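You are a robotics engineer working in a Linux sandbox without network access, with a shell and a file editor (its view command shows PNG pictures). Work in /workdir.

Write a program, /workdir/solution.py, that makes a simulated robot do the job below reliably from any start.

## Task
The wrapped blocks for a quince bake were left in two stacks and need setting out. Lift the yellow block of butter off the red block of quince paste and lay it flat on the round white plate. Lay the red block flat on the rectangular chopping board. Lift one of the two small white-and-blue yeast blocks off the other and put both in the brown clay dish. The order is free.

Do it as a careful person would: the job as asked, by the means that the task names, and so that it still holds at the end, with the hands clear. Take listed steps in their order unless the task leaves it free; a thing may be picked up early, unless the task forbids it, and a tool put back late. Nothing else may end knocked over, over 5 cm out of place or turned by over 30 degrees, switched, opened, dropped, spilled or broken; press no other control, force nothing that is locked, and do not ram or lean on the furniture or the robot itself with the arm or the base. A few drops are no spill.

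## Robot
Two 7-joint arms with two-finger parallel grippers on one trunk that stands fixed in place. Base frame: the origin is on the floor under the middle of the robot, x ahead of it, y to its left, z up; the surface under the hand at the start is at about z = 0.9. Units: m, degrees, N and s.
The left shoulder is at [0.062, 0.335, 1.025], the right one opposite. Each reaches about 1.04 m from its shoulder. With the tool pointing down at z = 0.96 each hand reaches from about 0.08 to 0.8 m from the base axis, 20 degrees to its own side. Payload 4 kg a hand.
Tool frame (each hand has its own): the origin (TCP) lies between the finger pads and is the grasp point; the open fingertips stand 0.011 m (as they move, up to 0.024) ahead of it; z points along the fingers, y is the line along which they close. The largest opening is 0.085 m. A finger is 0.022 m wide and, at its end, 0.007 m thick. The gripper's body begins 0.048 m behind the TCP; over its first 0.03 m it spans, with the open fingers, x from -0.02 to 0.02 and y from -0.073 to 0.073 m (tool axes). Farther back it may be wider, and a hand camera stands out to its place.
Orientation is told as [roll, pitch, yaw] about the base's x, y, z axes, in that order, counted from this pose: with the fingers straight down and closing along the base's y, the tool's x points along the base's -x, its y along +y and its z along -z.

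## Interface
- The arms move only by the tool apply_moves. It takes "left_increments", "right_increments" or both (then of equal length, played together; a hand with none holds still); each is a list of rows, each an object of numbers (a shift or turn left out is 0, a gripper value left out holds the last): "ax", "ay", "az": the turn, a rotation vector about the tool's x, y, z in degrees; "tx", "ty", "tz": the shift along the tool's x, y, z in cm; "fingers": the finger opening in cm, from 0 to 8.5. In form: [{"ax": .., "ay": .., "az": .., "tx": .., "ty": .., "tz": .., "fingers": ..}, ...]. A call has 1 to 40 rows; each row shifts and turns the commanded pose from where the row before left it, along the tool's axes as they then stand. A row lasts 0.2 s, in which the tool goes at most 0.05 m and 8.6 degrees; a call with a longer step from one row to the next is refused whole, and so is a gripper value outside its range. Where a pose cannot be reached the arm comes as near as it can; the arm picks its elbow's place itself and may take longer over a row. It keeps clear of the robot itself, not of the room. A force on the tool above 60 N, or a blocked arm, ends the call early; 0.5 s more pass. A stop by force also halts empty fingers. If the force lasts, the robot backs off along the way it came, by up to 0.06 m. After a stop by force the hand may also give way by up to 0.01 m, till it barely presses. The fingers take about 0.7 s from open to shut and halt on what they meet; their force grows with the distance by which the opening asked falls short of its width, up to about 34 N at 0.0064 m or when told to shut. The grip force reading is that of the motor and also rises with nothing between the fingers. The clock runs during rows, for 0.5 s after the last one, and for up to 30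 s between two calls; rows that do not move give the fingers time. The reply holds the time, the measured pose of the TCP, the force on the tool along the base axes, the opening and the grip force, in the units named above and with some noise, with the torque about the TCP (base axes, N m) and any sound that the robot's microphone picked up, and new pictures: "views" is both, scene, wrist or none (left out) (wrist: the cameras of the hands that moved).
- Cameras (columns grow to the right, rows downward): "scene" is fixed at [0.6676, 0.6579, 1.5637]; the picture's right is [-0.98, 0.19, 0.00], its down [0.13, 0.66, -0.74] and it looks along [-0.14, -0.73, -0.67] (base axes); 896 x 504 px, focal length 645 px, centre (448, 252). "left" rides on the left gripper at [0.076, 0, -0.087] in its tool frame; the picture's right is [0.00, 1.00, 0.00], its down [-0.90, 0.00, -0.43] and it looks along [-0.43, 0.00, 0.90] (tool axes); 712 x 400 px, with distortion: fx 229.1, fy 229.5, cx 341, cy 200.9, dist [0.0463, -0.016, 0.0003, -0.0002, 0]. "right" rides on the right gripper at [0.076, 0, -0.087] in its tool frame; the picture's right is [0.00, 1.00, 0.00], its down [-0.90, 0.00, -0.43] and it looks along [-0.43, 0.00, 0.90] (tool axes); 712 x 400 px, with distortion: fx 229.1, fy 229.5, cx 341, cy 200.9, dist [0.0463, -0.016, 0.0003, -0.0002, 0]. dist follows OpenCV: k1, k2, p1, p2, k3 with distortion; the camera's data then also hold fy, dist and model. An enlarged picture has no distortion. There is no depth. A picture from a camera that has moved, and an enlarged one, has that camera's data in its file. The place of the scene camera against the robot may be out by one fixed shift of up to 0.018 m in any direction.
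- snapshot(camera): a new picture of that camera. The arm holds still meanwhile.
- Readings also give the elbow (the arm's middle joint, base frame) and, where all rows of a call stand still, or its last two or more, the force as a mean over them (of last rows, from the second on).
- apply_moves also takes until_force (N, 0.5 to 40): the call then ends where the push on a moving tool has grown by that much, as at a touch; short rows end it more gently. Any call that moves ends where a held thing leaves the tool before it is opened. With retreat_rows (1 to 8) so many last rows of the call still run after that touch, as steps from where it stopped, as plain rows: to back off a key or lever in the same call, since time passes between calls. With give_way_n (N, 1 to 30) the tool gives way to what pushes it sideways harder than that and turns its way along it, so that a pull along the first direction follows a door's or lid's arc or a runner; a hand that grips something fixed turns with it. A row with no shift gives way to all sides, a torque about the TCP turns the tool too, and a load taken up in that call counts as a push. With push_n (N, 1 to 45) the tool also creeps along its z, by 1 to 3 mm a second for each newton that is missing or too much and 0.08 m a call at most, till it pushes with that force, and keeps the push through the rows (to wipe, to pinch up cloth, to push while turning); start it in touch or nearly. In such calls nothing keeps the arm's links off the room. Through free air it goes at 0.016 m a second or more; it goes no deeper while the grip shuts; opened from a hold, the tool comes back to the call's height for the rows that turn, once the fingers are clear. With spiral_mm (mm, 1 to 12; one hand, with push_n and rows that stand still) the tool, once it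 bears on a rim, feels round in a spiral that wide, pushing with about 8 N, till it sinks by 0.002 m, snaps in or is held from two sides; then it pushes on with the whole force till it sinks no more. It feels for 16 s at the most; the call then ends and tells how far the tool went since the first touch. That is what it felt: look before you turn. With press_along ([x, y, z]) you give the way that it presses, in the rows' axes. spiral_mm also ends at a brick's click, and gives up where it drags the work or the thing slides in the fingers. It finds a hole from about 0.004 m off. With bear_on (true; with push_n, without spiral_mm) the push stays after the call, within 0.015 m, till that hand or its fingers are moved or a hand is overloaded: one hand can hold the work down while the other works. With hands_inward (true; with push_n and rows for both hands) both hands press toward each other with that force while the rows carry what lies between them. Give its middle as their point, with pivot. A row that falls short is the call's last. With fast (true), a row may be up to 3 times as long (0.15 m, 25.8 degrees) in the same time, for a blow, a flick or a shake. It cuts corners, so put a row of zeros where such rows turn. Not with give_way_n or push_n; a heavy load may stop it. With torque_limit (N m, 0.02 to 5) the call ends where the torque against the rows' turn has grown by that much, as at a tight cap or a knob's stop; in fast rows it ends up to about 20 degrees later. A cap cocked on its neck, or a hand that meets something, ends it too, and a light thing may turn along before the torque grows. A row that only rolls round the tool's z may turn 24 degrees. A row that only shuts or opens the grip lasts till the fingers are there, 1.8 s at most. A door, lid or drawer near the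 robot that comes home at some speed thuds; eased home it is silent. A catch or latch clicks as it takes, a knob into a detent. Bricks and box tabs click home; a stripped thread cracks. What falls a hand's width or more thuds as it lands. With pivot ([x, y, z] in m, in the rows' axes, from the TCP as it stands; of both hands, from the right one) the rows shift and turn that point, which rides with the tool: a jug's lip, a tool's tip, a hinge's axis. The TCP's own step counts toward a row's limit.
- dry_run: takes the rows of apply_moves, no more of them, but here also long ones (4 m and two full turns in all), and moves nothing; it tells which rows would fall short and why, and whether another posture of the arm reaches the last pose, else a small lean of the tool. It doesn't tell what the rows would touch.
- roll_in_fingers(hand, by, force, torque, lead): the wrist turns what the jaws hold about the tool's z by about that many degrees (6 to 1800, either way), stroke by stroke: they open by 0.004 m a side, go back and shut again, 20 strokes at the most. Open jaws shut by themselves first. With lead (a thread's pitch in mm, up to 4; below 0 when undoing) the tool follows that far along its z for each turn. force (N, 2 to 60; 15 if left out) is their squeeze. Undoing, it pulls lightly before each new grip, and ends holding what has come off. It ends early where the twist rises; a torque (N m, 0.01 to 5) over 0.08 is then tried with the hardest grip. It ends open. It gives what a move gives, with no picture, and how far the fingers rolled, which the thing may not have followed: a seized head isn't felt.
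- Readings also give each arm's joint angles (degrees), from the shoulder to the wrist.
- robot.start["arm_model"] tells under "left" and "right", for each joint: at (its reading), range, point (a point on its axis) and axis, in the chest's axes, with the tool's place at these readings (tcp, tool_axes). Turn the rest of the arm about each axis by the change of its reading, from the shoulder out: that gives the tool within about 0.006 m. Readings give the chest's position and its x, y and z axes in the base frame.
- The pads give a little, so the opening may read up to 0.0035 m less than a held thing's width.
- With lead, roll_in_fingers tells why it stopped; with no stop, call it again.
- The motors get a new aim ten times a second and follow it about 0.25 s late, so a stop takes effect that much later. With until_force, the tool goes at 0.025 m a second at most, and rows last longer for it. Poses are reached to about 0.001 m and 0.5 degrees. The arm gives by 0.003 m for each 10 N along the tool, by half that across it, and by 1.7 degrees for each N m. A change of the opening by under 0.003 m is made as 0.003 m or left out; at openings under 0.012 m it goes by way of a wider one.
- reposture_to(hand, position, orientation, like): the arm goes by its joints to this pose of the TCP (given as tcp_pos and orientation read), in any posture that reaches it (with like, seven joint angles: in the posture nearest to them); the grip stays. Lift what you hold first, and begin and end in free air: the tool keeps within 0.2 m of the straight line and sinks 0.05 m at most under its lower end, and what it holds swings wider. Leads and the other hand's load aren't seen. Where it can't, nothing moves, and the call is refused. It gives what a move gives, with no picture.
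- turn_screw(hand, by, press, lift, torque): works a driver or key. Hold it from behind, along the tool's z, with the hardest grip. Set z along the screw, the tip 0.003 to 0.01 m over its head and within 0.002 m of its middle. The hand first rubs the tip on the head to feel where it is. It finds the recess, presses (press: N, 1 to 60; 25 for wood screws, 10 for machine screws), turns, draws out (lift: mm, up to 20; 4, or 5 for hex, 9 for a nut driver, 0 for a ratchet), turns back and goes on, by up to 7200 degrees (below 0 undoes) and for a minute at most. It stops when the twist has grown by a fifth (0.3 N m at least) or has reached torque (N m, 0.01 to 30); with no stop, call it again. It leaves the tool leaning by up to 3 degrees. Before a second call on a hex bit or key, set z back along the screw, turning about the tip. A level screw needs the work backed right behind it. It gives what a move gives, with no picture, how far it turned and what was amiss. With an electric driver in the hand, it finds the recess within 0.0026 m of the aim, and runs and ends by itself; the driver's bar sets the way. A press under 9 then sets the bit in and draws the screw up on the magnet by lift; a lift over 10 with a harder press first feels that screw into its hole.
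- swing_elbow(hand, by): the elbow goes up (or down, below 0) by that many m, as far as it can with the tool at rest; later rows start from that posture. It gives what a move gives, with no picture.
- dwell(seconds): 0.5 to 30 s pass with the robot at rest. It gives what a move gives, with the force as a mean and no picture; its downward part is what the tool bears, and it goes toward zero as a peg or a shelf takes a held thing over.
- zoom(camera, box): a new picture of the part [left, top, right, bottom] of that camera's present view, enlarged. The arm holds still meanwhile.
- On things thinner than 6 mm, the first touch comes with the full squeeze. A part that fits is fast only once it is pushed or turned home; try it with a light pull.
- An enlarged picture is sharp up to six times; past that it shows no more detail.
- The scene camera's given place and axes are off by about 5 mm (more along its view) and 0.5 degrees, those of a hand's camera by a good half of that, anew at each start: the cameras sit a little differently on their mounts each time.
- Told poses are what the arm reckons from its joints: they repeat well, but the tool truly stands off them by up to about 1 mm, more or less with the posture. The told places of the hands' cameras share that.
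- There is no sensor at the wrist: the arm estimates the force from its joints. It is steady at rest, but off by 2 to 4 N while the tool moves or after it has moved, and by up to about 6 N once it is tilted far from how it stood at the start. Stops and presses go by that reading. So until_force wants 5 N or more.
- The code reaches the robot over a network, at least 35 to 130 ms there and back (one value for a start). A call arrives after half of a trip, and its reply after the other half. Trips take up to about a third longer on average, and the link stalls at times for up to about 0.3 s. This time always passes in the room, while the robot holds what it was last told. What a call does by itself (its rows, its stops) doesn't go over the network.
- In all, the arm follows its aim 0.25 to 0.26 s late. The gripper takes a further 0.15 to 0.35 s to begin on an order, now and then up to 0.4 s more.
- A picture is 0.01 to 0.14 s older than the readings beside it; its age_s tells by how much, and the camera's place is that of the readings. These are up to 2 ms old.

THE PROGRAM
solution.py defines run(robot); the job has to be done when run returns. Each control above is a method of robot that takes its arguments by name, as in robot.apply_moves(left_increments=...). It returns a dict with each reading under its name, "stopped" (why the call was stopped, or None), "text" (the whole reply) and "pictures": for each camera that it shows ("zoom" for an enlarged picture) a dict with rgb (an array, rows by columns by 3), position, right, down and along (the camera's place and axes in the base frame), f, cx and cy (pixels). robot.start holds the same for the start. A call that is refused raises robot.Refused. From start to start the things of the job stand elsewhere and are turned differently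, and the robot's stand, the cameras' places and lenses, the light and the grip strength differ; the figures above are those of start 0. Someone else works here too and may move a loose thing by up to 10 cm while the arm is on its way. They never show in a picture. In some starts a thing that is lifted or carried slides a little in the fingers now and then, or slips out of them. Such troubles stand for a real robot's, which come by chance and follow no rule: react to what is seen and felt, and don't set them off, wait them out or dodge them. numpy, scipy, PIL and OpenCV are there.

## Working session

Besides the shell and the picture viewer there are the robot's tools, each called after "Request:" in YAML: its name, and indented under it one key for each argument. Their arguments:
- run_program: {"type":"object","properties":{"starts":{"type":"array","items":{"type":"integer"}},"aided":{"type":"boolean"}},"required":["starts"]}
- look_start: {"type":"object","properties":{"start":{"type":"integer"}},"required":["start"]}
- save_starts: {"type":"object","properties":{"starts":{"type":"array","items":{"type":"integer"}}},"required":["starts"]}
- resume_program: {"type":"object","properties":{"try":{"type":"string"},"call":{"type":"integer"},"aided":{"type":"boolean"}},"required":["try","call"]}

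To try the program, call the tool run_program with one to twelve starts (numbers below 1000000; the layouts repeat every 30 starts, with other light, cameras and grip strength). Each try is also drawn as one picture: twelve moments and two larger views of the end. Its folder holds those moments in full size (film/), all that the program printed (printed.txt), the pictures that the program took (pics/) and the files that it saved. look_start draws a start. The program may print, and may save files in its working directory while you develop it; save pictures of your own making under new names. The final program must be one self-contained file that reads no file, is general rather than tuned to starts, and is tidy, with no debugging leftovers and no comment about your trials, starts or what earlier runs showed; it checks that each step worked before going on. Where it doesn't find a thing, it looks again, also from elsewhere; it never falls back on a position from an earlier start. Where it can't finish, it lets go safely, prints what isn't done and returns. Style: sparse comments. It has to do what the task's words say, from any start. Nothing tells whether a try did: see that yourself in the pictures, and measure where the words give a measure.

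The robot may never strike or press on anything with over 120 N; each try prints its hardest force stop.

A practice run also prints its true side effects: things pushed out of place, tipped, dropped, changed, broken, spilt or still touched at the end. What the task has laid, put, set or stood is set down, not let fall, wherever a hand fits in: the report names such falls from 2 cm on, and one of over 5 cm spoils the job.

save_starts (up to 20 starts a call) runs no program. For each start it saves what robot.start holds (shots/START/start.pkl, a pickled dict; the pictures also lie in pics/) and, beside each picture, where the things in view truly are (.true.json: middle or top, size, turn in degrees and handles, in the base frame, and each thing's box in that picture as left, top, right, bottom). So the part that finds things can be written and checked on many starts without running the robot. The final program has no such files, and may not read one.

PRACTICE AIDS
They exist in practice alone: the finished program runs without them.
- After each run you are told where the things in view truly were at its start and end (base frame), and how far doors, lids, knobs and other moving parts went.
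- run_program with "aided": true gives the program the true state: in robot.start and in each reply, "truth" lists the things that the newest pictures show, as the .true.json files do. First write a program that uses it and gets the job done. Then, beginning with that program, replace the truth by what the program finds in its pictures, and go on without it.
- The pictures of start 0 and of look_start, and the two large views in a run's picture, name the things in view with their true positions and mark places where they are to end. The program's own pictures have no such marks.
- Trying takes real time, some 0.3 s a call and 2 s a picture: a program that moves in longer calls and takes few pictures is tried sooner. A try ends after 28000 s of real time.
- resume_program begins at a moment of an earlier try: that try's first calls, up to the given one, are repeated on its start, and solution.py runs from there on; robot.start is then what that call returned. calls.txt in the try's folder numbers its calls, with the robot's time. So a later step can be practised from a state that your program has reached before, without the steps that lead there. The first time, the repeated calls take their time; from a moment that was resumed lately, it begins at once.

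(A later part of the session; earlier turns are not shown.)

```bash
cd /workdir && cat src/a_head.py src/b_vision.py
```

```text
"""Set out the wrapped blocks: butter on the plate, quince paste on the board, yeast in the dish.

Things are found by fitting their known shapes to their outlines in the hand cameras' pictures.
"""
import itertools
from dataclasses import dataclass, replace
from functools import lru_cache

import cv2
import numpy as np
from scipy.ndimage import maximum_filter
from scipy.spatial.transform import Rotation

COUNTER = 0.9
SIZE = {
    "butter": (0.10, 0.06, 0.04),
    "quince": (0.11, 0.07, 0.05),
    "yeast": (0.04, 0.035, 0.035),
    "plate": (0.189, 0.189, 0.015),
    "dish": (0.143, 0.143, 0.04),
    "board": (0.279, 0.199, 0.017),
}
PLACE_OF = {"butter": "plate", "quince": "board", "yeast": "dish"}
# Height above the counter by distance from the middle.
PROFILE = {
    "plate": ((0.0, 0.06, 0.085, 0.095), (0.008, 0.009, 0.02, 0.02)),
    "dish": ((0.0, 0.055, 0.066, 0.072), (0.006, 0.006, 0.042, 0.042)),
}
FOOT_RADIUS = {"plate": 0.055, "dish": 0.06}
EDGE_RADIUS = 0.0072
UP = np.array([0.0, 0.0, 1.0])
SIGNS = np.array(list(itertools.product((-1.0, 1.0), repeat=3)))


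# ---------------------------------------------------------------- shapes

def turn(axis, degrees):
    return Rotation.from_rotvec(np.multiply(axis, degrees), degrees=True).as_matrix()


def wrap(degrees):
    return (degrees + 180) % 360 - 180


def bearing(vector):
    return np.degrees(np.arctan2(vector[1], vector[0]))


def toward(degrees):
    return np.array([np.cos(np.radians(degrees)), np.sin(np.radians(degrees)), 0.0])


def apart(a, b):
    return float(np.hypot(a[0] - b[0], a[1] - b[1]))


def lattice(low, high, step):
    """Points that fill a box."""
    lines = [np.linspace(a, b, int(np.ceil(abs(b - a) / step)) + 1) for a, b in zip(low, high)]
    return np.stack(np.meshgrid(*lines), -1).reshape(-1, len(lines))


@lru_cache(maxsize=None)
def hull_of(kind, size):
    half = np.array(size) / 2
    if kind in PROFILE:
        ring = np.array([toward(a) for a in range(0, 360, 8)])
        return np.vstack([ring * half[0] + UP * half[2], ring * FOOT_RADIUS[kind] - UP * half[2]])
    if kind == "board":
        arc = np.array([toward(a) for a in range(0, 91, 15)])
        return np.vstack([s * (half + 0.02 * (arc - [1, 1, 0])) for s in SIGNS])
    ball = lattice((0, 0, 0), (1, 1, 1), 0.5)[1:]
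    ball /= np.linalg.norm(ball, axis=1, keepdims=True)
    return np.vstack([s * (half + EDGE_RADIUS * (ball - 1)) for s in SIGNS])


@dataclass(eq=False)
class Thing:
    kind: str
    pos: np.ndarray
    rot: np.ndarray
    size: tuple
    match: float = 0.0

    def hull(self):
        return self.pos + hull_of(self.kind, self.size) @ self.rot.T

    @property
    def top(self):
        return self.hull()[:, 2].max()

    @property
    def bottom(self):
        return self.hull()[:, 2].min()

    @property
    def upright_axis(self):
        return int(np.argmax(abs(self.rot[2])))

    @property
    def tilt(self):
        return np.degrees(np.arccos(min(1.0, abs(self.rot[2]).max())))

    def levelled(self):
        axis = self.rot[:, self.upright_axis]
        fix = Rotation.align_vectors(UP, axis * np.sign(axis[2]))[0].as_matrix()
        return replace(self, rot=fix @ self.rot)

    def gap(self, points):
        """Distance of each point from the thing, below zero inside it."""
        local = (points - self.pos) @ self.rot
        if self.kind in PROFILE:
            radius = np.hypot(local[:, 0], local[:, 1])
            radii, heights = PROFILE[self.kind]
            height = points[:, 2] - COUNTER
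            above = height - np.interp(radius, radii, heights)
            inward = np.interp(height, heights[1:3], radii[1:3]) - radius
            on_wall = (height > heights[1]) & (height < heights[2])
            above = np.where(on_wall, np.minimum(height - heights[1], inward), above)
            return np.maximum(above, radius - radii[-1])
        excess = abs(local) - np.array(self.size) / 2
        return np.linalg.norm(np.maximum(excess, 0), axis=1) + np.minimum(excess.max(1), 0)


def fingertip_lead(opening):
    """How far the fingertips stand ahead of the TCP."""
    return np.sqrt(0.057 ** 2 - max(opening / 2 - 0.005, 0) ** 2) - 0.033


def hand_boxes(opening):
    """Fingers, their links, the gripper's body and the camera as boxes in the tool's frame."""
    inner, tip = opening / 2, fingertip_lead(opening)
    boxes = []
    for s in (-1, 1):
        boxes += [((-0.011, s * inner, tip - 0.02), (0.011, s * (inner + 0.008), tip)),
                  ((-0.013, s * inner, tip - 0.04), (0.013, s * (inner + 0.015), tip - 0.02)),
                  ((-0.02, s * (inner + 0.003), -0.048), (0.02, s * (inner + 0.03), tip - 0.045))]
    return boxes + [((-0.02, -0.073, -0.078), (0.02, 0.073, -0.048)),
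                    ((-0.065, -0.045, -0.16), (0.1, 0.045, -0.08))]


# ---------------------------------------------------------------- vision

GOOD_MATCH = 0.7
# How far a fit may shift (m) and turn (rad) a thing, along and about three axes.
SLIDING = (0.05, 0.05, 1e-5, 1e-5, 1e-5, 1.0)
NEARLY_SLIDING = (0.05, 0.05, 0.003, 1e-5, 1e-5, 1.0)
LEVEL = (0.05, 0.05, 0.02, 1e-5, 1e-5, 1.0)
FREE = (0.05, 0.05, 0.02, 0.2, 0.2, 1.0)
# How far from the outline (m) edges are sought, in each round of a fit.
COARSE = (0.014, 0.012, 0.007)
FINE = (0.006, 0.005, 0.004, 0.003, 0.003)


def ramp(x, a, b):
    return np.clip((x - a) / (b - a), 0, 1)


def colour_maps(rgb):
    """For each kind of thing, how well each pixel's colour suits it."""
    hue, sat, val = cv2.split(cv2.cvtColor(rgb, cv2.COLOR_RGB2HSV))

    def hues(low, high, soft):
        return ramp(abs(wrap(hue - (low + high) / 2)), (high - low) / 2 + soft, (high - low) / 2)

    white = ramp(sat, 0.36, 0.24) * ramp(val, 0.45, 0.65)
    blue = hues(218, 236, 6) * ramp(sat, 0.2, 0.3)
    ink = blue * ramp(val + 0.25 * ramp(sat, 0.55, 0.65), 0.55, 0.68)
    wood = hues(28, 62, 6) * ramp(sat, 0.08, 0.14)
    grey = ramp(sat, 0.26, 0.18) * ramp(val, 0.3, 0.48)
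    tinted = hues(215, 385, 20) * ramp(sat, 0.4, 0.26) * ramp(rgb[..., 0], 0.4, 0.6)
    yellow = hues(47, 165, 8) * ramp(sat, 0.02, 0.08) + hues(36, 47, 5) * ramp(sat, 0.25, 0.35)
    glaring = ramp(rgb.min(2), 0.9, 0.96) * ramp(rgb[..., 2] - rgb[..., 0], 0.015, 0)
    return {
        "butter": np.maximum(np.minimum(yellow, 1) * ramp(val, 0.12, 0.22), 0.7 * glaring),
        "quince": hues(-20, 6, 8) * ramp(sat, 0.2, 0.32) * ramp(val, 0.22, 0.36),
        "yeast": np.max([grey, tinted, ink, white * ramp(rgb[..., 0], 0.6, 0.75)], axis=0) * (1 - wood),
        "plate": np.max([white, grey, blue * ramp(val + sat, 0.8, 0.95)], axis=0),
        "dish": hues(4, 22, 14) * ramp(sat, 0.22, 0.42) * ramp(val, 0.1, 0.25),
        "board": hues(22, 62, 8) * ramp(sat, 0.02, 0.07) * ramp(sat, 0.7, 0.55) * ramp(val, 0.3, 0.45),
    }


class View:
    """An enlarged (so undistorted) picture, with the hand that took it masked out."""

    def __init__(self, picture, tcp, axes, opening, trim):
        self.axes = np.array([picture[k] for k in ("right", "down", "along")])
        self.eye = picture["position"] + trim * self.axes[2]
        self.focal = picture["f"]
        self.centre = np.array([picture["cx"], picture["cy"]]) - 0.5
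        self.rgb = cv2.GaussianBlur(picture["rgb"].astype(np.float32) / 255, (0, 0), 0.8)
        self.colours = colour_maps(self.rgb)
        self.tcp, self.across, self.opening = tcp, axes[:, 1], opening
        *self.fingers, self.palm, _ = (
            tcp + (np.add(low, high) / 2 + SIGNS * (abs(np.subtract(high, low)) / 2 + 0.003)) @ axes.T
            for low, high in hand_boxes(opening))

    def project(self, points):
        local = (points - self.eye) @ self.axes.T
        depth = np.maximum(local[:, 2], 0.005)
        return local[:, :2] / depth[:, None] * self.focal + self.centre, depth

    def visible(self, blocks, thing=None):
        """Where the picture is not covered by these blocks or the hand. Fingers don't hide a thing between them."""
        covers = [self.palm] + [replace(b, size=tuple(np.add(b.size, 0.005))).hull() for b in blocks]
        if thing is None or abs((thing.hull() - self.tcp) @ self.across).max() > self.opening / 2 + 0.008:
            covers += self.fingers
        mask = np.ones(self.rgb.shape[:2], np.float32)
        for points in covers:
            cv2.fillConvexPoly(mask, cv2.convexHull(self.project(points)[0].astype(np.int32)), 0)
        return mask

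    def patterns(self, patches):
        """What the picture shows at each patch of points, freed of brightness and contrast."""
        pixels = self.project(patches.reshape(-1, 3))[0].reshape(len(patches), -1, 2).astype(np.float32)
        shades = np.sqrt(cv2.remap(self.rgb, pixels, None, cv2.INTER_LINEAR))
        shades = (shades - shades.mean(1, keepdims=True)).reshape(len(patches), -1)
        return shades / (np.linalg.norm(shades, axis=1, keepdims=True) + 1e-6)

    def from_above(self, image, corner, cell, shape):
        """The image laid onto a level grid whose first cell is at corner."""
        plane = self.axes @ np.column_stack([[cell, 0, 0], [0, cell, 0], corner - self.eye])
        lens = np.array([[self.focal, 0, self.centre[0]], [0, self.focal, self.centre[1]], [0, 0, 1]])
        return cv2.warpPerspective(image, lens @ plane, shape, flags=cv2.INTER_LINEAR | cv2.WARP_INVERSE_MAP)

    def outline(self, thing, count=80):
        """Points along the thing's outline, with their outward normals in the picture."""
        points = thing.hull()
        pixels, depth = self.project(points)
        ring = cv2.convexHull(pixels.astype(np.float32), returnPoints=False)[:, 0]
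        ring = np.append(ring, ring[0])
        sides = np.diff(pixels[ring], axis=0)
        lengths = np.linalg.norm(sides, axis=1)
        ends = np.cumsum(lengths)
        at = (np.arange(count) + 0.5) / count * ends[-1]
        side = np.searchsorted(ends, at)
        a, b = ring[side], ring[side + 1]
        share = 1 - (ends[side] - at) / lengths[side]
        share = share * depth[a] / (share * depth[a] + (1 - share) * depth[b])
        normals = sides[side][:, ::-1] * [1, -1] / lengths[side, None]
        return points[a] + share[:, None] * (points[b] - points[a]), normals

    def edges(self, thing, mask, reach):
        """Seek the thing's edge within reach of each visible outline point.

        Gives the offsets found, their strengths, their slopes by the thing's
        shift and turn, and the size of a pixel there.
        """
        points, normals = self.outline(thing)
        pixels, depth = self.project(points)
        grain = depth / self.focal
        step = max(reach / 12, 0.0004, np.median(grain) / 3)
        half, band = int(np.ceil(reach / step)), max(3, int(0.002 / step))
        along = np.arange(-half - band, half + band + 1) * step
        spots = (pixels[:, None] + normals[:, None] * (along / grain[:, None])[..., None]).astype(np.float32)
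        colour, rgb, clear = (cv2.remap(image, spots, None, cv2.INTER_LINEAR)
                              for image in (self.colours[thing.kind], self.rgb, mask))
        mid = np.arange(band, band + 2 * half + 1)
        total = np.cumsum(np.pad(colour, ((0, 0), (1, 0))), axis=1)
        inside = (total[:, mid] - total[:, mid - band]) / band
        outside = (total[:, mid + band + 1] - total[:, mid + 1]) / band
        jump = np.linalg.norm(rgb[:, mid + 2] - rgb[:, mid - 2], axis=2)
        strength = (0.3 * inside + 0.7 * np.maximum(inside - outside, 0)) * jump / (jump + 0.08)
        strength *= (clear[:, mid - band] > 0.99) & (clear[:, mid + band] > 0.99)
        best = np.argmax(strength * (1 - 0.4 * (along[mid] / reach) ** 2), axis=1)
        seen = clear[:, half:half + 2 * band + 1].min(1) > 0.99
        slant = (normals * (pixels - self.centre)).sum(1) / self.focal
        push = np.column_stack([normals, -slant]) @ self.axes
        slopes = np.hstack([push, np.cross(points - thing.pos, push)])
        return along[mid][best][seen], strength[np.arange(len(best)), best][seen], slopes[seen], grain[seen]


def fit(thing, views, slack, others=(), reaches=FINE):
    """Move the thing, as far as slack allows, till its outline lies on the pictures' edges."""
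    masks = [view.visible([b for b in others if hides(b, thing, view)], thing) for view in views]
    prior = np.diag((0.002 / np.array(slack)) ** 2)
    moved = np.zeros(6)
    for reach in reaches:
        offset, strength, slopes, _ = map(np.concatenate, zip(*(
            view.edges(thing, mask, reach) for view, mask in zip(views, masks))))
        step = np.zeros(6)
        for scale in (reach, reach / 2, reach / 4):
            weight = strength / (1 + ((offset - slopes @ step) / scale) ** 2) ** 2
            weighted = slopes.T * weight
            step = np.linalg.solve(weighted @ slopes + prior, weighted @ offset - prior @ moved)
        moved += step
        thing = replace(thing, pos=thing.pos + step[:3], rot=Rotation.from_rotvec(step[3:]).as_matrix() @ thing.rot)
    matches = [match(thing, view, mask) for view, mask in zip(views, masks)]
    return replace(thing, match=(min(matches) + np.mean(matches)) / 2)


def at_height(thing, height, view):
    """The thing moved along the camera's axis, where a camera errs most, to that height."""
    along = view.axes[2]
    return replace(thing, pos=thing.pos + along * (height - thing.pos[2]) / along[2])


def slid(thing, views, others):
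    """The thing fitted to the views at the height that it has."""
    found = fit(fit(thing, views, SLIDING, others, COARSE), views, NEARLY_SLIDING, others)
    return at_height(found, thing.pos[2], views[-1])


def posed(guess, views, others):
    """The block fitted in height too, and leaning if that suits the views clearly better."""
    start = fit(guess, views, SLIDING, others, COARSE)
    level = fit(start, views, LEVEL, others)
    if not 0.2 < level.match < 0.84:
        return level
    leaning = fit(level, views, FREE, others, COARSE[2:] + FINE)
    return leaning if leaning.tilt > 5 and leaning.match > level.match + 0.06 else level


def hides(block, thing, view):
    nearer = np.linalg.norm(block.pos - view.eye) < np.linalg.norm(thing.pos - view.eye)
    return block.kind in PLACE_OF and (nearer or thing.kind not in PLACE_OF)


def match(thing, view, mask):
    """The share of the visible outline that lies on a clear edge, allowing for the dish's glaze."""
    offset, strength, _, grain = view.edges(thing, mask, 0.004)
    tolerance = 0.0015 + grain + 0.005 * thing.size[0]
    share = (ramp(strength, 0.1, 0.5) * np.exp(-(offset / tolerance) ** 2)).sum() / max(len(offset), 28)
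    return float(share / 0.75 if thing.kind == "dish" else share)


def rests(kind):
    """Size and turn for each way in which a thing of this kind may lie."""
    size = SIZE[kind]
    ways = [(size, np.eye(3))]
    if kind in PLACE_OF:
        on_side = (size, turn((1, 0, 0), 90))
        stacked = (size[:2] + (2 * size[2],), np.eye(3))
        ways += [stacked if kind == "yeast" else on_side, (size, turn((0, 1, 0), 90))]
    return ways


def stencil(kind, length, width, yaw, cell):
    """Weights that reward the thing's colour just inside its top's rim and punish it just outside."""
    line = np.arange(-int(length / cell * 0.7) - 4, int(length / cell * 0.7) + 5) * cell
    x, y = np.meshgrid(line, line)
    if kind in PROFILE:
        out = np.hypot(x, y) - length / 2
    else:
        c, s, _ = toward(yaw)
        out = np.maximum(abs(c * x + s * y) - length / 2, abs(c * y - s * x) - width / 2)
    inner, outer = (out < 0) & (out > -0.016), (out > 0.002) & (out < 0.012)
    return (inner / inner.sum() - 0.6 * outer / outer.sum()).astype(np.float32)


def guesses(kind, views, middle, span, others):
    """The likeliest poses within span of middle, judged by colour alone."""
    cell = 0.003 if kind in PLACE_OF else 0.005
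    cells = int(2 * span / cell)
    floors = {"butter": (0.005, 0.03, 0.05), "quince": (0.0, 0.018), "yeast": (0.003, 0.025)}.get(kind, (0.0,))
    found = []
    for (size, rot), floor in itertools.product(rests(kind), floors):
        length, width, height = abs(rot) @ size
        corner = np.array([middle[0] - span, middle[1] - span, COUNTER + floor + height])
        cover = [b for b in others if b.kind in PLACE_OF and (kind not in PLACE_OF or b.top > corner[2] - 0.01)]
        evidence = sum(view.from_above((view.colours[kind] - 0.4) * view.visible(cover), corner, cell, (cells, cells))
                       for view in views)
        yaws = [0] if kind in PROFILE else range(0, 180, 10 if kind == "board" else 15)
        scores = np.array([cv2.filter2D(evidence, -1, stencil(kind, max(length, width), min(length, width), yaw, cell),
                                        borderType=cv2.BORDER_CONSTANT) for yaw in yaws])
        best = scores.max(0)
        peaks = np.argwhere((best == maximum_filter(best, 15)) & (best > 0.08 * len(views)))
        for row, col in sorted(peaks, key=lambda p: -best[p[0], p[1]])[:3]:
            pos = corner + [col * cell, row * cell, -height / 2]
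            yaw = yaws[scores[:, row, col].argmax()] + (90 if width > length else 0)
            found += [(best[row, col], Thing(kind, pos, turn(UP, yaw + extra) @ rot, size))
                      for extra in ((0, 90) if 0 < abs(length - width) < 0.01 else (0,))]
    return [thing for _, thing in sorted(found, key=lambda f: -f[0])[:20]]
```

```bash
cd /workdir && cat src/c_arm.py src/d_plan.py
```

```text
# ---------------------------------------------------------------- arms

DOWN = np.diag([1.0, -1.0, -1.0])
FULL_OPENING = 0.085
SAFE_HEIGHT = 1.035
UPPER_ARM, FOREARM, WRIST_TO_TCP = 0.421, 0.314, 0.31
CAMERA_LEAN = 25
EASY_JOINTS = [0, 5, 0, 60, 0, 97, 10]


class Trouble(Exception):
    """A step did not work out; the block has to be looked at afresh."""


class Lost(Trouble):
    """A search for a thing did not find it."""


def tried(action, *arguments, **options):
    """Do something whose failure must not keep the next step from being done."""
    try:
        action(*arguments, **options)
    except Trouble as trouble:
        print(trouble)


def attitude(heading, lean, roll=0.0):
    """Tool axes with the camera on the side of heading and the fingers leaning that way."""
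    return Rotation.from_euler("ZYX", [heading, -lean, roll], degrees=True).as_matrix() @ DOWN


def angles_of(rot, near):
    heading, pitch, roll = Rotation.from_matrix(rot @ DOWN).as_euler("ZYX", degrees=True)
    return np.array([near + wrap(heading - near), -pitch, roll])


def backed(pos, rot, distance):
    return pos - rot[:, 2] * distance, rot


def raised(pos, rot, height):
    """The pose drawn back along the fingers till the TCP is at least that high."""
    return backed(pos, rot, max(0.0, height - pos[2]) / max(-rot[2, 2], 0.5))


class Arm:
    def __init__(self, robot, side):
        self.robot, self.side = robot, side
        self.sign = 1 if side == "left" else -1
        self.shoulder = np.array([0.062, 0.335 * self.sign, 1.025])
        self.rest = np.array([0.465, 0.35 * self.sign, 1.32]), attitude(-10 * self.sign, 23)
        self.read(robot.start)
        self.lens = robot.start["pictures"][side]
        self.trim = 0.0
        self.eye = self.rot.T @ (self.lens["position"] - self.pos)
        self.eye_axes = np.array([self.lens[k] for k in ("right", "down", "along")]) @ self.rot

    def read(self, reply):
        self.pos = np.array(reply[self.side + "_tcp_pos"])
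        self.orientation = reply[self.side + "_orientation"]
        self.rot = Rotation.from_euler("xyz", self.orientation, degrees=True).as_matrix() @ np.diag([-1.0, 1.0, -1.0])
        joints = reply[self.side + "_joint angles"]
        self.angles = angles_of(self.rot, bearing(self.pos - self.shoulder) - self.sign * joints[6])
        self.winding = max(abs(joints[0]), abs(joints[2]))
        self.opening = reply[self.side + "_gripper_width"]
        self.squeeze = reply[self.side + "_gripper_force"]

    def strain(self, pos, rot):
        """Zero for an easy pose, more near the arm's limits, infinite beyond them."""
        to_wrist = pos - WRIST_TO_TCP * rot[:, 2] - self.shoulder
        span = np.linalg.norm(to_wrist)
        twist = abs(wrap(bearing(rot[:, 0]) - bearing(to_wrist)))
        if not 0.29 < span < 0.718 or twist > 140:
            return np.inf
        droop = np.arccos((span ** 2 + FOREARM ** 2 - UPPER_ARM ** 2) / (2 * span * FOREARM))
        slope = np.arcsin(to_wrist[2] / span) - droop
        forearm = toward(bearing(to_wrist)) * np.cos(slope) + UP * np.sin(slope)
        bend = np.degrees(np.arccos(np.clip(forearm @ rot[:, 2], -1, 1)))
        if bend > 110:
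            return np.inf
        return 2 * ramp(span, 0.66, 0.718) ** 2 + ramp(twist, 20, 140) + ramp(bend, 25, 5)

    def call(self, control, **arguments):
        try:
            return control(**arguments)
        except self.robot.Refused as refusal:
            raise Trouble(refusal) from refusal

    def play(self, rows, **options):
        for first in range(0, len(rows), 40):
            reply = self.call(self.robot.apply_moves, **{self.side + "_increments": rows[first:first + 40]}, **options)
            self.read(reply)
            if reply["stopped"]:
                return reply["stopped"]
        return None

    def move(self, way, step=0.04, touch=None):
        """Go through the poses. With touch (N), stop at a contact and tell whether there was one."""
        rows, pos, angles = [], self.pos, self.angles
        for goal, rot in way:
            shift, swing = goal - pos, angles_of(rot, bearing(goal - self.shoulder)) - angles
            count = int(np.ceil(max(np.linalg.norm(shift) / step, abs(swing).sum() / 8, 1)))
            for i in range(count):
                before, after = (attitude(*(angles + swing * k / count)) for k in (i, i + 1))
                spin = Rotation.from_matrix(before.T @ after).as_rotvec(degrees=True)
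                values = [*(before.T @ shift * 100 / count), *spin]
                rows.append(dict(zip(("tx", "ty", "tz", "ax", "ay", "az"), map(float, values))))
            pos, angles = goal, angles + swing
        stopped = self.play(rows, **({"until_force": touch} if touch else {}))
        if stopped and touch and "left the tool" not in stopped:
            return True
        if stopped:
            raise Trouble(stopped)
        if np.linalg.norm(self.pos - pos) > 0.008 or abs(self.angles - angles).max() > 5:
            raise Trouble(f"the {self.side} arm fell short")
        return False

    def travel(self, pos, rot):
        """Go to a pose by way of a height that clears all the blocks."""
        way = [(pos, rot)]
        if pos[2] < SAFE_HEIGHT - 0.002:
            way.insert(0, raised(pos, rot, SAFE_HEIGHT))
        if self.pos[2] < SAFE_HEIGHT - 0.002:
            way.insert(0, raised(self.pos, self.rot, SAFE_HEIGHT))
        self.move(way)

    def park(self):
        """Go to rest, and there unwind the shoulder if it has drifted toward its limits."""
        if np.linalg.norm(self.pos - self.rest[0]) > 0.01 or abs(self.rot - self.rest[1]).max() > 0.05:
            tried(self.travel, *self.rest)
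            if self.winding > 45 and self.pos[2] > 1.2:
                tried(self.unwind)

    def unwind(self):
        self.read(self.call(self.robot.reposture_to, hand=self.side, position=self.pos.tolist(),
                            orientation=self.orientation, like=EASY_JOINTS))

    def set_fingers(self, *openings):
        self.play([{"fingers": float(100 * np.clip(opening, 0, FULL_OPENING))} for opening in openings])

    def grasp(self, width, force):
        """Close on a block in small stages till the grip has that force, or the block begins to give."""
        for overlap in (0.004, 0.005, 0.006, 0.007):
            self.set_fingers(width + 0.004, width - overlap)
            if self.squeeze > force or self.opening < width - 0.0022:
                break
        if abs(self.opening - width) > 0.005 or self.squeeze < 5:
            raise Trouble("the fingers did not close on it")

    def hover(self, eye):
        """Bring the camera as near to that place as the arm reaches, looking down."""
        if self.winding > 125:
            self.park()
        heading = bearing(eye - self.shoulder)
        rot = attitude(heading, CAMERA_LEAN)
        pos = eye - rot @ self.eye
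        while apart(pos, self.shoulder) > 0.5 and self.strain(pos, rot) > 1:
            pos = pos - 0.01 * toward(heading)
        self.travel(pos, rot)

    def look(self, point, radius):
        """An enlarged picture of what lies within radius of the point."""
        height, width = self.lens["rgb"].shape[:2]
        local = self.eye_axes @ (self.rot.T @ (point - self.pos) - self.eye)
        scale = self.lens["f"] / max(local[2], 0.05)
        half = min(radius * scale / height, 0.5) * np.array([width, height])
        middle = np.clip(local[:2] * scale + [self.lens["cx"], self.lens["cy"]], half, [width, height] - half)
        box = [int(v) for v in (*(middle - half), *(middle + half))]
        picture = self.call(self.robot.zoom, camera=self.side, box=box)["pictures"]["zoom"]
        return View(picture, self.pos, self.rot, self.opening, self.trim)


# ---------------------------------------------------------------- planning

CARRY_CLEARANCE = 0.035
TIPPING_ROLL = 50
HEIGHT_DOUBT = 0.013
STACKED_AT = {"butter": SIZE["quince"][2], "yeast": SIZE["yeast"][2]}


@dataclass
class Grip:
    pos: np.ndarray
    rot: np.ndarray
    width: float
    opening: float = FULL_OPENING


@lru_cache(maxsize=64)
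def hand_points(opening):
    boxes = hand_boxes(opening)
    return np.vstack([lattice(low, high, 0.008 if high[2] > -0.03 else 0.02) for low, high in boxes])


def clearance(points, others):
    return min([points[:, 2].min() - COUNTER] + [thing.gap(points).min() for thing in others])


def hand_clearance(pos, rot, width, opening, others):
    """The least room round the hand on its way in or out, and with the fingers shut."""
    states = [(width, 0.0)] + [(opening, back) for back in (0.0, 0.015, 0.03, 0.05)]
    points = np.vstack([hand_points(round(gape, 3)) - UP * back for gape, back in states])
    return clearance(pos + points @ rot.T, [t for t in others if apart(t.pos, pos) < 0.32])


def floor_of(thing):
    """The height at which something rests on or in the thing."""
    return COUNTER + PROFILE[thing.kind][1][1] if thing.kind in PROFILE else thing.top


def distance_outside(thing, point):
    """How far the point lies outside the thing's footprint, below zero within it."""
    footprint = cv2.convexHull(thing.hull()[:, :2].astype(np.float32))
    return -cv2.pointPolygonTest(footprint, (float(point[0]), float(point[1])), True)


def height_over_support(block, others):
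    """How far the block's underside is above what may bear it."""
    floors = [floor_of(t) for t in others if distance_outside(t, block.pos) < 0]
    floors.append(COUNTER + STACKED_AT.get(block.kind, 0))
    return block.bottom - max([COUNTER] + [floor for floor in floors if floor < block.bottom + HEIGHT_DOUBT])


def is_stacked(block):
    height = STACKED_AT.get(block.kind, np.inf)
    return block.tilt < 1 and abs(block.bottom - COUNTER - height) < HEIGHT_DOUBT


def oddness(block, others):
    """How unlikely it is that a block lies so: leaning, on a narrow face or borne by nothing."""
    if block.tilt > 1:
        return 0.06 if any(t.gap(block.hull()).min() < 0.008 for t in others) else 0.25
    return 0.04 * (block.upright_axis != 2) + 0.12 * (abs(height_over_support(block, others)) > HEIGHT_DOUBT)


def lies_flat(block):
    return block.kind == "yeast" or block.upright_axis == 2


def lies_in(block, place):
    """Whether the block rests wholly on or in the place, and flat where that is asked."""
    if abs(block.bottom - floor_of(place)) > HEIGHT_DOUBT:
        return False
    if place.kind == "dish":
        return apart(block.pos, place.pos) < 0.045
    if not lies_flat(block) or block.tilt > 9:
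        return False
    if place.kind == "plate":
        return apart(block.pos, place.pos) < 0.009
    return all(distance_outside(place, corner) < -0.01 for corner in block.hull()[::13])


def grips(block):
    """Ways to take the block from above, each with a cost."""
    k = block.upright_axis
    up = block.rot[:, k] * np.sign(block.rot[2, k])
    height = block.size[k]
    closing = [j for j in range(3) if j != k and block.size[j] < 0.075] if lies_flat(block) else [2]
    for j, sign, lean, shallower in itertools.product(closing, (1, -1), (25, 35, 45, 12, 0), (0, 0.006, 0.012)):
        width, across = block.size[j], sign * block.rot[:, j]
        ahead = np.cross(up, across)
        cos, sin, _ = toward(lean)
        tip = fingertip_lead(width) * cos + 0.011 * sin
        rise = max(tip + 0.005 - height / 2, height / 2 - 0.034 * cos + 0.02 * sin) + shallower
        if not lies_flat(block):
            rise = height / 2 + tip - 0.028 + shallower / 2
        pos = block.pos + rise * up - 0.5 * rise * sin / cos * ahead
        rot = np.column_stack([ahead, across, -up]) @ turn((0, 1, 0), lean)
        yield abs(lean - CAMERA_LEAN) / 25 + 100 * shallower + 40 * (width - min(block.size)), Grip(pos, rot, width)


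def spots(block, place, others):
    """Where the block may be set down: cost, position and the hand's heading."""
    if place.kind == "plate":
        return [(0.0, place.pos, heading) for heading in range(-150, 180, 15)]
    if place.kind == "board":
        square = bearing(place.rot[:, 0])
        return [(15 * nearer + (0.6 if off % 90 else 0), place.pos - [nearer, 0, 0], square + off)
                for nearer in (0, 0.012, 0.024) for off in range(0, 360, 15)]
    mates = [t for t in others if t.kind == "yeast" and apart(t.pos, place.pos) < 0.07]
    found = []
    for side, radius in itertools.product(range(0, 360, 10), (0.02, 0.023, 0.026, 0.029) if mates else (0.023,)):
        pos = place.pos + radius * toward(side)
        room = 0.056 - np.hypot(radius + 0.019, 0.016)
        for mate in mates:
            rim = lattice((-0.02, -0.019, 0), (0.02, 0.019, 0), 0.007) @ turn(UP, side).T
            room = min(room, mate.gap(rim + [*pos[:2], mate.pos[2]]).min())
        if room > 0.002:
            costs = {180: 0.0, 0: 0.3, 90: 0.8, 270: 0.8} if mates else {0: 0.0, 180: 0.3}
            found += [(cost - 400 * room, pos, side + off) for off, cost in costs.items()]
    return found


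def set_downs(arm, block, pos, rot, place, others):
    """Hand poses, each with a cost, that rest a block held so on its place.

    A block that stands on a narrow face is leant over where it stood, to settle flat when let go.
    """
    k = block.upright_axis
    up = rot.T @ block.rot[:, k] * np.sign(block.rot[2, k])
    level = attitude(0, np.degrees(np.arctan2(up[0], -up[2])))
    local = (block.hull() - pos) @ rot
    if lies_flat(block):
        floor = floor_of(place)
        options = [(cost, spot, turn(UP, heading) @ level) for cost, spot, heading in spots(block, place, others)]
    else:
        floor = COUNTER
        options = [(20 * far, block.pos + far * toward(way), turn(UP, heading) @ turn((1, 0, 0), roll) @ level)
                   for far, way in [(0, 0)] + list(itertools.product((0.05, 0.1), (-90, -45, 0, 45, 90)))
                   for heading in range(-90, 91, 30) for roll in (-TIPPING_ROLL, TIPPING_ROLL)]
    for cost, spot, new_rot in options:
        hull = local @ new_rot.T
        new_pos = np.append(spot[:2] - hull[:, :2].mean(0), floor - hull[:, 2].min())
        cost += max(arm.strain(new_pos, new_rot), arm.strain(new_pos + 0.07 * UP, new_rot))
        if cost < np.inf:
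            yield cost, new_pos, new_rot


def best_set_down(arm, block, pos, rot, width, place, others):
    """The cheapest set-down with room for the hand: cost, position and axes, or None."""
    for cost, new_pos, new_rot in sorted(set_downs(arm, block, pos, rot, place, others), key=lambda s: s[0])[:80]:
        if not lies_flat(block):
            spot = new_pos + new_rot @ rot.T @ (block.pos - pos)
            if any(distance_outside(t, spot) < 0.085 for t in others):
                continue
        if hand_clearance(new_pos, new_rot, width, width + 0.01, others) > 0.001:
            return cost, new_pos, new_rot
    return None


def best_grip(arm, block, place, others):
    """The easiest grip with which this arm can both take the block and set it down, or None."""
    options = [(cost + max(arm.strain(g.pos, g.rot), arm.strain(g.pos + 0.07 * UP, g.rot)), g)
               for cost, g in grips(block)]
    workable = []
    for cost, grip in sorted(options, key=lambda o: o[0]):
        if cost == np.inf or len(workable) == 4:
            break
        for opening in (grip.width + 0.03, grip.width + 0.02, grip.width + 0.011):
            grip.opening = min(opening, FULL_OPENING)
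            room = hand_clearance(grip.pos, grip.rot, grip.width, grip.opening, others)
            if room > 0.004:
                break
        set_down = room > 0.0005 and best_set_down(arm, block, grip.pos, grip.rot, grip.width, place, others)
        if set_down:
            workable.append((cost + set_down[0] + 2 * ramp(room, 0.004, 0), grip))
    return min(workable, key=lambda w: w[0])[1] if workable else None


def carry_way(arm, block, pos, rot, others):
    """Poses that take the held block to above pos, low but clear of things even if it slides down."""
    hang = max(arm.pos[2] - block.bottom, 0.025) + CARRY_CLEARANCE
    swing = angles_of(rot, bearing(pos - arm.shoulder)) - arm.angles
    way = []
    for share in np.linspace(0, 1, int(apart(pos, arm.pos) / 0.03) + 2):
        point = arm.pos + share * (pos - arm.pos)
        point[2] = hang + max([COUNTER] + [t.top for t in others if distance_outside(t, point) < 0.09])
        way.append((point, attitude(*(arm.angles + share * swing))))
    return way
```

```bash
cd /workdir && cat src/e_job.py src/z_debug.py build.sh
```

```text
# ---------------------------------------------------------------- the job

BLOCKS = ("butter", "quince", "first yeast", "second yeast")
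BENEATH = {"butter": "quince", "first yeast": "second yeast"}
WORK_MIDDLE, WORK_SPAN = np.array([0.62, 0.08, COUNTER]), 0.66
# Back and aside (m) from above a thing, for the slanting one of two close views.
SLANTS = ((0.075, 0.035), (0.085, 0.0), (0.03, 0.07))
ATTEMPTS = 7
# Grip forces (N). Butter and paste dent under much more than the firm one.
EMPTY_GRIP, GENTLE_GRIP, FIRM_GRIP = 3, 9.5, 12


def kind_of(name):
    return name.split()[-1]


def uppermost(thing):
    """The upper block if the thing is a stack of two, else the thing itself."""
    size = SIZE[thing.kind]
    return replace(thing, pos=thing.pos + thing.rot[:, 2] * (thing.size[2] - size[2]) / 2, size=size)


class Findings(dict):
    """Measured things by name."""

    def __missing__(self, name):
        raise Trouble(f"the {name} has to be found again")


class Load:
    """A block in the fingers. The print on its top, as seen when gripped, tells if it slides down."""

    def __init__(self, arm, name, block, width):
        self.arm, self.name, self.width = arm, name, width
        self.origin = arm.pos, arm.rot
        self.local = replace(block, pos=(block.pos - arm.pos) @ arm.rot * [1, 0, 1], rot=arm.rot.T @ block.rot)
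        self.sag = 0.0
        self.face = self.pattern = None

    def block(self, sagged=True):
        pos = self.arm.pos + self.arm.rot @ self.local.pos - sagged * self.sag * UP
        return replace(self.local, pos=pos, rot=self.arm.rot @ self.local.rot)

    def look(self):
        return self.arm.look(self.block(sagged=False).pos - 0.03 * UP + 0.02 * toward(self.arm.angles[0]), 0.13)

    def remember(self):
        block, view = self.block(), self.look()
        k, half = block.upright_axis, np.array(block.size) / 2
        low, high = EDGE_RADIUS / 2 - half, half - EDGE_RADIUS / 2
        low[k] = high[k] = half[k] * np.sign(block.rot[2, k])
        face = (block.pos + lattice(low, high, half[0] / 18) @ block.rot.T - self.arm.pos) @ self.arm.rot
        self.face = face[face[:, 0] > -0.03]
        self.pattern = view.patterns(self.arm.pos + self.face[None] @ self.arm.rot.T)[0]

    def watch(self, view):
        ahead, down = lattice((-0.004, -0.004), (0.004, 0.032), 0.001).T
        slides = np.outer(ahead, toward(self.arm.angles[0])) - np.outer(down, UP)
        likeness = view.patterns(self.arm.pos + self.face @ self.arm.rot.T + slides[:, None]) @ self.pattern
        if likeness.max() > 0.6:
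            self.sag = down[likeness.argmax()] * (likeness.max() > likeness[down < 0.003].max() + 0.015)


class Job:
    def __init__(self, robot):
        self.arms = [Arm(robot, "left"), Arm(robot, "right")]
        self.things = Findings()
        self.glimpsed = {}
        self.doubts = 0
        self.done = set()
        self.load = None

    def others(self, name):
        return [thing for other, thing in self.things.items() if other != name]

    def obstacles(self, name):
        return [thing for other, thing in {**self.glimpsed, **self.things}.items() if other != name]

    def place_for(self, name):
        return self.things[PLACE_OF[kind_of(name)]]

    def landmarks(self, name):
        """The block's place and the blocks that are already set out there."""
        kind = kind_of(name)
        return [PLACE_OF[kind]] + [other for other in self.done if kind_of(other) == kind]

    def undone(self):
        return [name for name in BLOCKS if name not in self.done]

    def doubt(self, name):
        self.glimpsed[name] = self.things.pop(name)

    def arm_for(self, *points):
        """The arm nearest to these points, with the other one out of its way."""
        near, far = sorted(self.arms, key=lambda arm: max(apart(p, arm.shoulder) for p in points))
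        far.park()
        return near

    # -- finding things

    def candidates(self, name, views, middle, span, fitter=slid):
        """Fitted poses for the named thing, best first."""
        kind, others = kind_of(name), self.others(name)
        found = [fitter(guess, views, others) for guess in guesses(kind, views, middle, span, others)]
        if kind not in PLACE_OF:
            return sorted(found, key=lambda t: -t.match)
        twins = [t for t in others if t.kind == kind]
        found = [t for t in found if -0.014 < t.bottom - COUNTER < 0.07
                 and all(twin.gap(uppermost(t).pos[None])[0] > 0.004 for twin in twins)]
        return [uppermost(t) for t in sorted(
            found, key=lambda t: oddness(t, others) - t.match - 0.04 * (t.size != SIZE[kind]))]

    def survey(self):
        """Look over the counter with both hands at rest, and note what is new or has moved."""
        for arm in self.arms:
            arm.park()
        views = [arm.look(arm.pos + 0.15 * toward(arm.angles[0]) - 0.42 * UP, 0.32) for arm in self.arms]
        for name in ("plate", "board", "dish", *BLOCKS):
            known = self.things.get(name)
            if not known and name in BENEATH.values():
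                continue
            if known and max(fit(known, [v], NEARLY_SLIDING, self.others(name)).match for v in views) > 0.5:
                continue
            found = [t for v in views for t in self.candidates(name, [v], WORK_MIDDLE, WORK_SPAN)[:1]]
            best = max(found, key=lambda t: t.match + 0.1 * lies_flat(t), default=None)
            if best and best.match > (GOOD_MATCH if known else 0.5):
                (self.glimpsed if name in BLOCKS else self.things)[name] = best
                if known and apart(known.pos, best.pos) > 0.02:
                    self.done -= {n for n in BLOCKS if name in (n, PLACE_OF[kind_of(n)])}

    def leads(self, name):
        """Places worth a close look: where the thing was last, then what wider views suggest."""
        known = [seen[name] for seen in (self.things, self.glimpsed) if name in seen]
        yield from known
        stations = [t.pos[:2] - [0.06, 0] for t in known[:1]] + [(0.5, 0.05), (0.52, -0.25), (0.5, 0.35), (0.66, 0.05)]
        for station in stations:
            arm = self.arm_for(station)
            arm.hover(np.array([*station, COUNTER + 0.36]))
            below = np.array([station[0] + 0.07, station[1], COUNTER])
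            offered = []
            for thing in self.candidates(name, [arm.look(below, 0.22)], below, 0.42):
                enough = 0.4 if any(apart(thing.pos, t.pos) < 0.2 for t in known) else 0.65
                if thing.match > enough and len(offered) < 2 and all(apart(thing.pos, t.pos) > 0.06 for t in offered):
                    offered.append(thing)
                    yield thing

    def close_views(self, lead, slant):
        """One slanting view of the lead and one from above it."""
        place = self.things.get(PLACE_OF.get(lead.kind))
        arm = self.arm_for(lead.pos, (place or lead).pos)
        outward = toward(bearing(lead.pos - arm.shoulder))
        aside = np.cross(UP, outward) * np.sign(WORK_MIDDLE[1] - lead.pos[1])
        views = []
        for shift in (slant[1] * aside - slant[0] * outward, -0.015 * outward):
            arm.hover(np.append((lead.pos + shift)[:2], max(lead.top, COUNTER + 0.05) + 0.2))
            views.append(arm.look(lead.pos, 0.105 if lead.kind in PLACE_OF else 0.17))
        return views

    def locate(self, name):
        """Measure where the thing is from two close views, searching for it if need be."""
        for lead, slant in zip(self.leads(name), itertools.cycle(SLANTS)):
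            for _ in range(3):
                views = self.close_views(lead, slant)
                found = self.candidates(name, views, lead.pos, 0.18, posed if name in BLOCKS else slid)
                if not found or found[0].match < GOOD_MATCH:
                    break
                if apart(found[0].pos, lead.pos) < 0.035:
                    self.things[name] = found[0]
                    self.glimpsed.pop(name, None)
                    if name in BLOCKS:
                        self.take_in_surroundings(name, views)
                    return
                lead = found[0]
        self.things.pop(name, None)
        self.glimpsed.pop(name, None)
        raise Lost(f"the {name} is not to be seen")

    def take_in_surroundings(self, name, views):
        """Update what lies round and beneath a block just measured, and rest it on what bears it."""
        block = self.things[name]
        lower = BENEATH.get(name) if is_stacked(block) else None
        for other, thing in list(self.things.items()):
            if other in (name, lower) or distance_outside(thing, block.pos) > 0.05 or self.refit(other, views):
                continue
            if other == PLACE_OF[block.kind]:
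                self.doubt(other)
            elif other in BLOCKS and thing.gap(block.hull()).min() < -0.008:
                del self.things[other]
                self.done.discard(other)
        if lower in self.undone():
            size = SIZE[kind_of(lower)]
            self.things[lower] = Thing(kind_of(lower), np.append(block.pos[:2], COUNTER + size[2] / 2), block.rot, size)
        drop = height_over_support(block, self.others(name))
        if block.tilt < 1 and abs(drop) < HEIGHT_DOUBT:
            self.things[name] = at_height(block, block.pos[2] - drop, views[-1])

    def refit(self, name, views):
        """Update a thing from these views, if they show it; tell whether they did."""
        thing = self.things[name]
        found = slid(thing, views, self.others(name))
        seen = found.match >= (GOOD_MATCH if apart(found.pos, thing.pos) > 0.005 else 0.55)
        if not seen and thing.kind != "yeast":
            found = (self.candidates(name, views, thing.pos, 0.25) + [found])[0]
            seen = found.match >= GOOD_MATCH
        if seen:
            self.things[name] = found
        return seen

    # -- moving a block

    def pick(self, name, force):
        block, place = self.things[name], self.place_for(name)
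        for arm in sorted(self.arms, key=lambda a: max(apart(t.pos, a.shoulder) for t in (block, place))):
            grip = best_grip(arm, block, place, self.obstacles(name))
            if grip:
                break
        else:
            raise Trouble("there is no room to grip it")
        next(a for a in self.arms if a is not arm).park()
        arm.set_fingers(grip.opening)
        arm.travel(*raised(grip.pos, grip.rot, block.top + 0.03))

        seen = self.seen_by(arm, name)
        if apart(seen.pos, block.pos) > 0.012:
            raise Trouble("it has moved")
        spin = seen.rot @ block.rot.T
        pos, rot = seen.pos + spin @ (grip.pos - block.pos), spin @ grip.rot
        arm.move([raised(pos, rot, block.top + 0.028)])
        if arm.move([(pos, rot)], step=0.005, touch=8):
            if np.linalg.norm(arm.pos - pos) > 0.012:
                raise Trouble("the fingers met something on their way")
            arm.move([backed(arm.pos, arm.rot, 0.003)])
        aimed, seen = seen, self.seen_by(arm, name)
        if apart(seen.pos, aimed.pos) > 0.007:
            raise Trouble("it has moved")

        self.load = Load(arm, name, seen, grip.width)
        arm.grasp(grip.width, force)
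        self.load.remember()

    def seen_by(self, arm, name):
        """The resting block as the hand's camera shows it now. Its known height trims the camera's range."""
        block, others = self.things[name], self.others(name)
        view = arm.look(block.pos, 0.085)
        found = fit(fit(block, [view], SLIDING, others, COARSE[1:]), [view], LEVEL, others)
        if found.match < GOOD_MATCH - 0.1 or abs(found.pos[2] - block.pos[2]) > 0.016:
            raise Trouble("it is not where it was")
        seen = self.things[name] = at_height(found, block.pos[2], view)
        arm.trim = np.clip(arm.trim + (seen.pos - found.pos) @ view.axes[2], -0.012, 0.012)
        return seen

    def carry(self, way, **options):
        """Move with the block in the hand, and keep track of it."""
        load = self.load
        try:
            touched = load.arm.move(way, **options)
        finally:
            self.things[load.name] = load.block()
        if load.arm.squeeze < EMPTY_GRIP:
            raise Trouble("it has slipped out")
        return touched

    def carry_over(self, pos, rot):
        load = self.load
        self.carry(carry_way(load.arm, load.block(), pos, rot, self.obstacles(load.name)), step=0.031)

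    def check_load(self):
        """See how the block sits in the fingers and how its place stands; list the landmarks not seen."""
        name, view = self.load.name, self.load.look()
        self.load.watch(view)
        self.things[name] = self.load.block()
        if not lies_flat(self.things[name]):
            return []
        place, *mates = self.landmarks(name)
        before = self.things[place].pos
        if not self.refit(place, [view]):
            return [place]
        for mate in mates:
            self.things[mate].pos = self.things[mate].pos + self.things[place].pos - before
        return [mate for mate in mates if not self.refit(mate, [view])]

    def put(self):
        load, arm, name = self.load, self.load.arm, self.load.name
        place = PLACE_OF[kind_of(name)]
        checked = False
        for _ in range(8):
            block = load.block()
            plan = best_set_down(arm, block, arm.pos, arm.rot, load.width, self.things[place], self.obstacles(name))
            if not plan:
                raise Trouble("there is no room to set it down")
            _, pos, rot = plan
            if not checked or apart(pos, arm.pos) > 0.006:
                self.carry_over(pos, rot)
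                unseen = self.check_load()
                if unseen and self.doubts < 3:
                    self.doubts += 1
                    self.doubt(unseen[0])
                    raise Trouble(f"the {unseen[0]} is not where it was")
                checked = True
                continue
            self.carry([(np.append(pos[:2], arm.pos[2]), rot)])
            touched = (self.carry([(pos + 0.01 * UP, rot)], step=0.005, touch=7)
                       or self.carry([(pos - (0.012 + max(load.sag, 0)) * UP, rot)], step=0.002, touch=6))
            self.check_load()
            rests = any(lies_in(load.block(sagged), self.things[place]) for sagged in (True, False))
            if touched and (rests or not lies_flat(block)):
                self.let_go()
                return
            checked = False
        raise Trouble(f"it did not come to rest on the {place}")

    def let_go(self):
        arm, self.load = self.load.arm, None
        arm.set_fingers(arm.opening + 0.012)
        arm.move([backed(arm.pos, arm.rot, 0.06)], step=0.015)
        arm.set_fingers(FULL_OPENING)

    def recover(self):
        """Leave the hand empty and clear. What it still holds is set down where it was taken."""
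        if not self.load:
            return
        arm, (pos, rot) = self.load.arm, self.load.origin
        if arm.squeeze >= EMPTY_GRIP and apart(pos, arm.pos) > 0.01:
            tried(self.carry_over, pos, rot)
        if arm.squeeze >= EMPTY_GRIP:
            tried(self.carry, [(np.append(arm.pos[:2], COUNTER + 0.015), arm.rot)], step=0.003, touch=6)
        self.let_go()

    def is_set_out(self, name):
        block, place = self.things[name], self.place_for(name)
        leaves_room = name != "first yeast" or "second yeast" in self.done or apart(block.pos, place.pos) > 0.015
        return lies_in(block, place) and leaves_room

    def can_grip(self, name):
        return any(best_grip(arm, self.things[name], self.place_for(name), self.obstacles(name)) for arm in self.arms)

    def set_out(self, name):
        """Bring the block to its place and see it there. One that fell there is set down anew."""
        fell, searches = False, 0
        for attempt in range(ATTEMPTS + 1):
            try:
                self.recover()
                self.locate(name)
                for landmark in reversed(self.landmarks(name)):
                    if landmark not in self.things:
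                        self.locate(landmark)
                if self.is_set_out(name) and not (fell and self.can_grip(name)):
                    self.done.add(name)
                    return
                if attempt < ATTEMPTS:
                    self.pick(name, FIRM_GRIP if fell else GENTLE_GRIP)
                    fell = True
                    self.put()
                    fell = False
            except Trouble as trouble:
                print(f"{name}: {trouble}")
                searches += isinstance(trouble, Lost)
                if searches == 2:
                    return


def run(robot):
    job = Job(robot)
    tried(job.survey)
    for _ in range(2):
        if job.undone():
            for name in job.undone():
                job.set_out(name)
            tried(job.recover)
            tried(job.survey)
    print("Not set out: " + ", ".join(job.undone()) if job.undone() else "All four blocks are set out.")


# ================= development logging only
import pickle, time, builtins, traceback
LOG, PICS, TRUTH = [], [], {}
_N = {'butter pack':'butter','quince paste pack':'quince','yeast pack':'yeast','dessert plate':'plate','clay dish':'dish','wooden board':'board'}
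def _log(*a): LOG.append(' '.join(map(str,a)))
def print(*a):
    _log('!!',*a); builtins.print(' '.join(map(str,a))[:110])
def _fmt(t):
    if t is None: return 'None'
    s=f"{t.kind} {t.pos.round(4)} up{t.upright_axis} tilt{t.tilt:.0f} yaw{bearing(t.rot[:,0 if t.upright_axis else 1]):.0f} m{t.match:.2f}"
    c=TRUTH.get(t.kind)
    if c:
        b=min(c,key=lambda u:np.linalg.norm(t.pos-u['centre'])); s+=f" | err {((t.pos-b['centre'])*1000).round(1)} true yaw{b['yaw']:.0f} tilt{b['tilt']}"
    return s
class _Robot:
    def __init__(s,r): s.r=r; s.start=r.start; s.Refused=r.Refused; s.last=r.start
    def apply_moves(s,**k):
        r=s.last=s.r.apply_moves(**k); h='left' if 'left_increments' in k else 'right'
        extra=[l[:150] for l in r['text'].split('\n') if not l.startswith(('left_','right_','chest','clock','stopped','left joints','right joints'))]
        _log('   mv',h[0],len(k[h+'_increments']),k.get('until_force',''),'t',r['clock'],r[h+'_tcp_pos'],r[h+'_orientation'],'w',r[h+'_gripper_width'],r[h+'_gripper_force'],'F',r[h+'_ft_force'],'elb',r[h+'_elbow'],'j',[round(x) for x in r[h+'_joint angles']],(r['stopped'] or '')[:70],extra or '')
        return r
    def reposture_to(s,**k):
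        h=k['hand']; b=s.last[h+'_joint angles']
        r=s.last=s.r.reposture_to(**k); _log('   repost',h,b,'->',r[h+'_joint angles'],r['clock'],r[h+'_tcp_pos'],r['stopped']); return r
    def zoom(s,**k):
        r=s.r.zoom(**k); p=dict(r['pictures']['zoom']); p['rgb']=cv2.imencode('.png',p['rgb'])[1]
        by={}
        for t in r.get('truth',[]):
            if t['name'] in _N and 'centre' in t: by.setdefault(_N[t['name']],[]).append(t)
        TRUTH.update(by)
        who=[f.name for f in traceback.extract_stack() if f.name in('survey','leads','locate','seen_by','check_load','remember')][-1:]
        _log('   pic',len(PICS),who,k['box'])
        PICS.append(dict(tag=(who+['x'])[0]+':'+k['camera'],cam='zoom',pic=p,truth=r.get('truth',[]),r={a:b for a,b in s.last.items() if a not in('pictures','truth','text','arm_model')}))
        return r
_pat=View.patterns
def _p(self,patches):
    r=_pat(self,patches); _p.last=r; return r
View.patterns=_p
_w=Load.watch
def _u(self,view):
    _w(self,view); l=_p.last@self.pattern; g=lattice((-0.004, -0.004), (0.004, 0.032), 0.001)
    _log('   in-hand best %.2f at'%l.max(),(g[l.argmax()]*1000).round(),'unslid %.2f'%l[np.hypot(*g.T)<.003].max())
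Load.watch=_u
def _trace(method):
    f=getattr(Job,method)
    def g(self,*a,**k):
        names=[x for x in a if isinstance(x,str)] or ([self.load.name] if self.load else []); t0=time.process_time()
        if method in('pick','put','set_out'): _log('>>',method,names)
        r=f(self,*a,**k)
        if method=='survey':
            for n,t in [*self.things.items(),*self.glimpsed.items()]: _log('  survey',n,_fmt(t))
        elif method=='candidates':
            for t in r[:3]: _log('     cand',_fmt(t))
            _log('     cpu %.2f'%(time.process_time()-t0))
        elif method not in('pick','put','set_out'): _log('  ',method,r if method=='refit' else '',_fmt(self.things.get(names[0])),['trim']+[round(float(x.trim)*1000,1) for x in self.arms] if method=='seen_by' else '')
        return r
    setattr(Job,method,g)
for _m in('survey','candidates','locate','refit','seen_by','check_load','pick','put','set_out'): _trace(_m)
_run=run
def run(robot):
    try: _run(_Robot(robot))
    finally:
        pickle.dump(PICS,open('log.pkl','wb')); open('log.txt','w').write('\n'.join(LOG))
#!/bin/bash
cd /workdir; cat src/[a-e]_*.py > solution.py
for x in "$@"; do cat src/$x.py >> solution.py; done
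python3 -m py_compile solution.py
```

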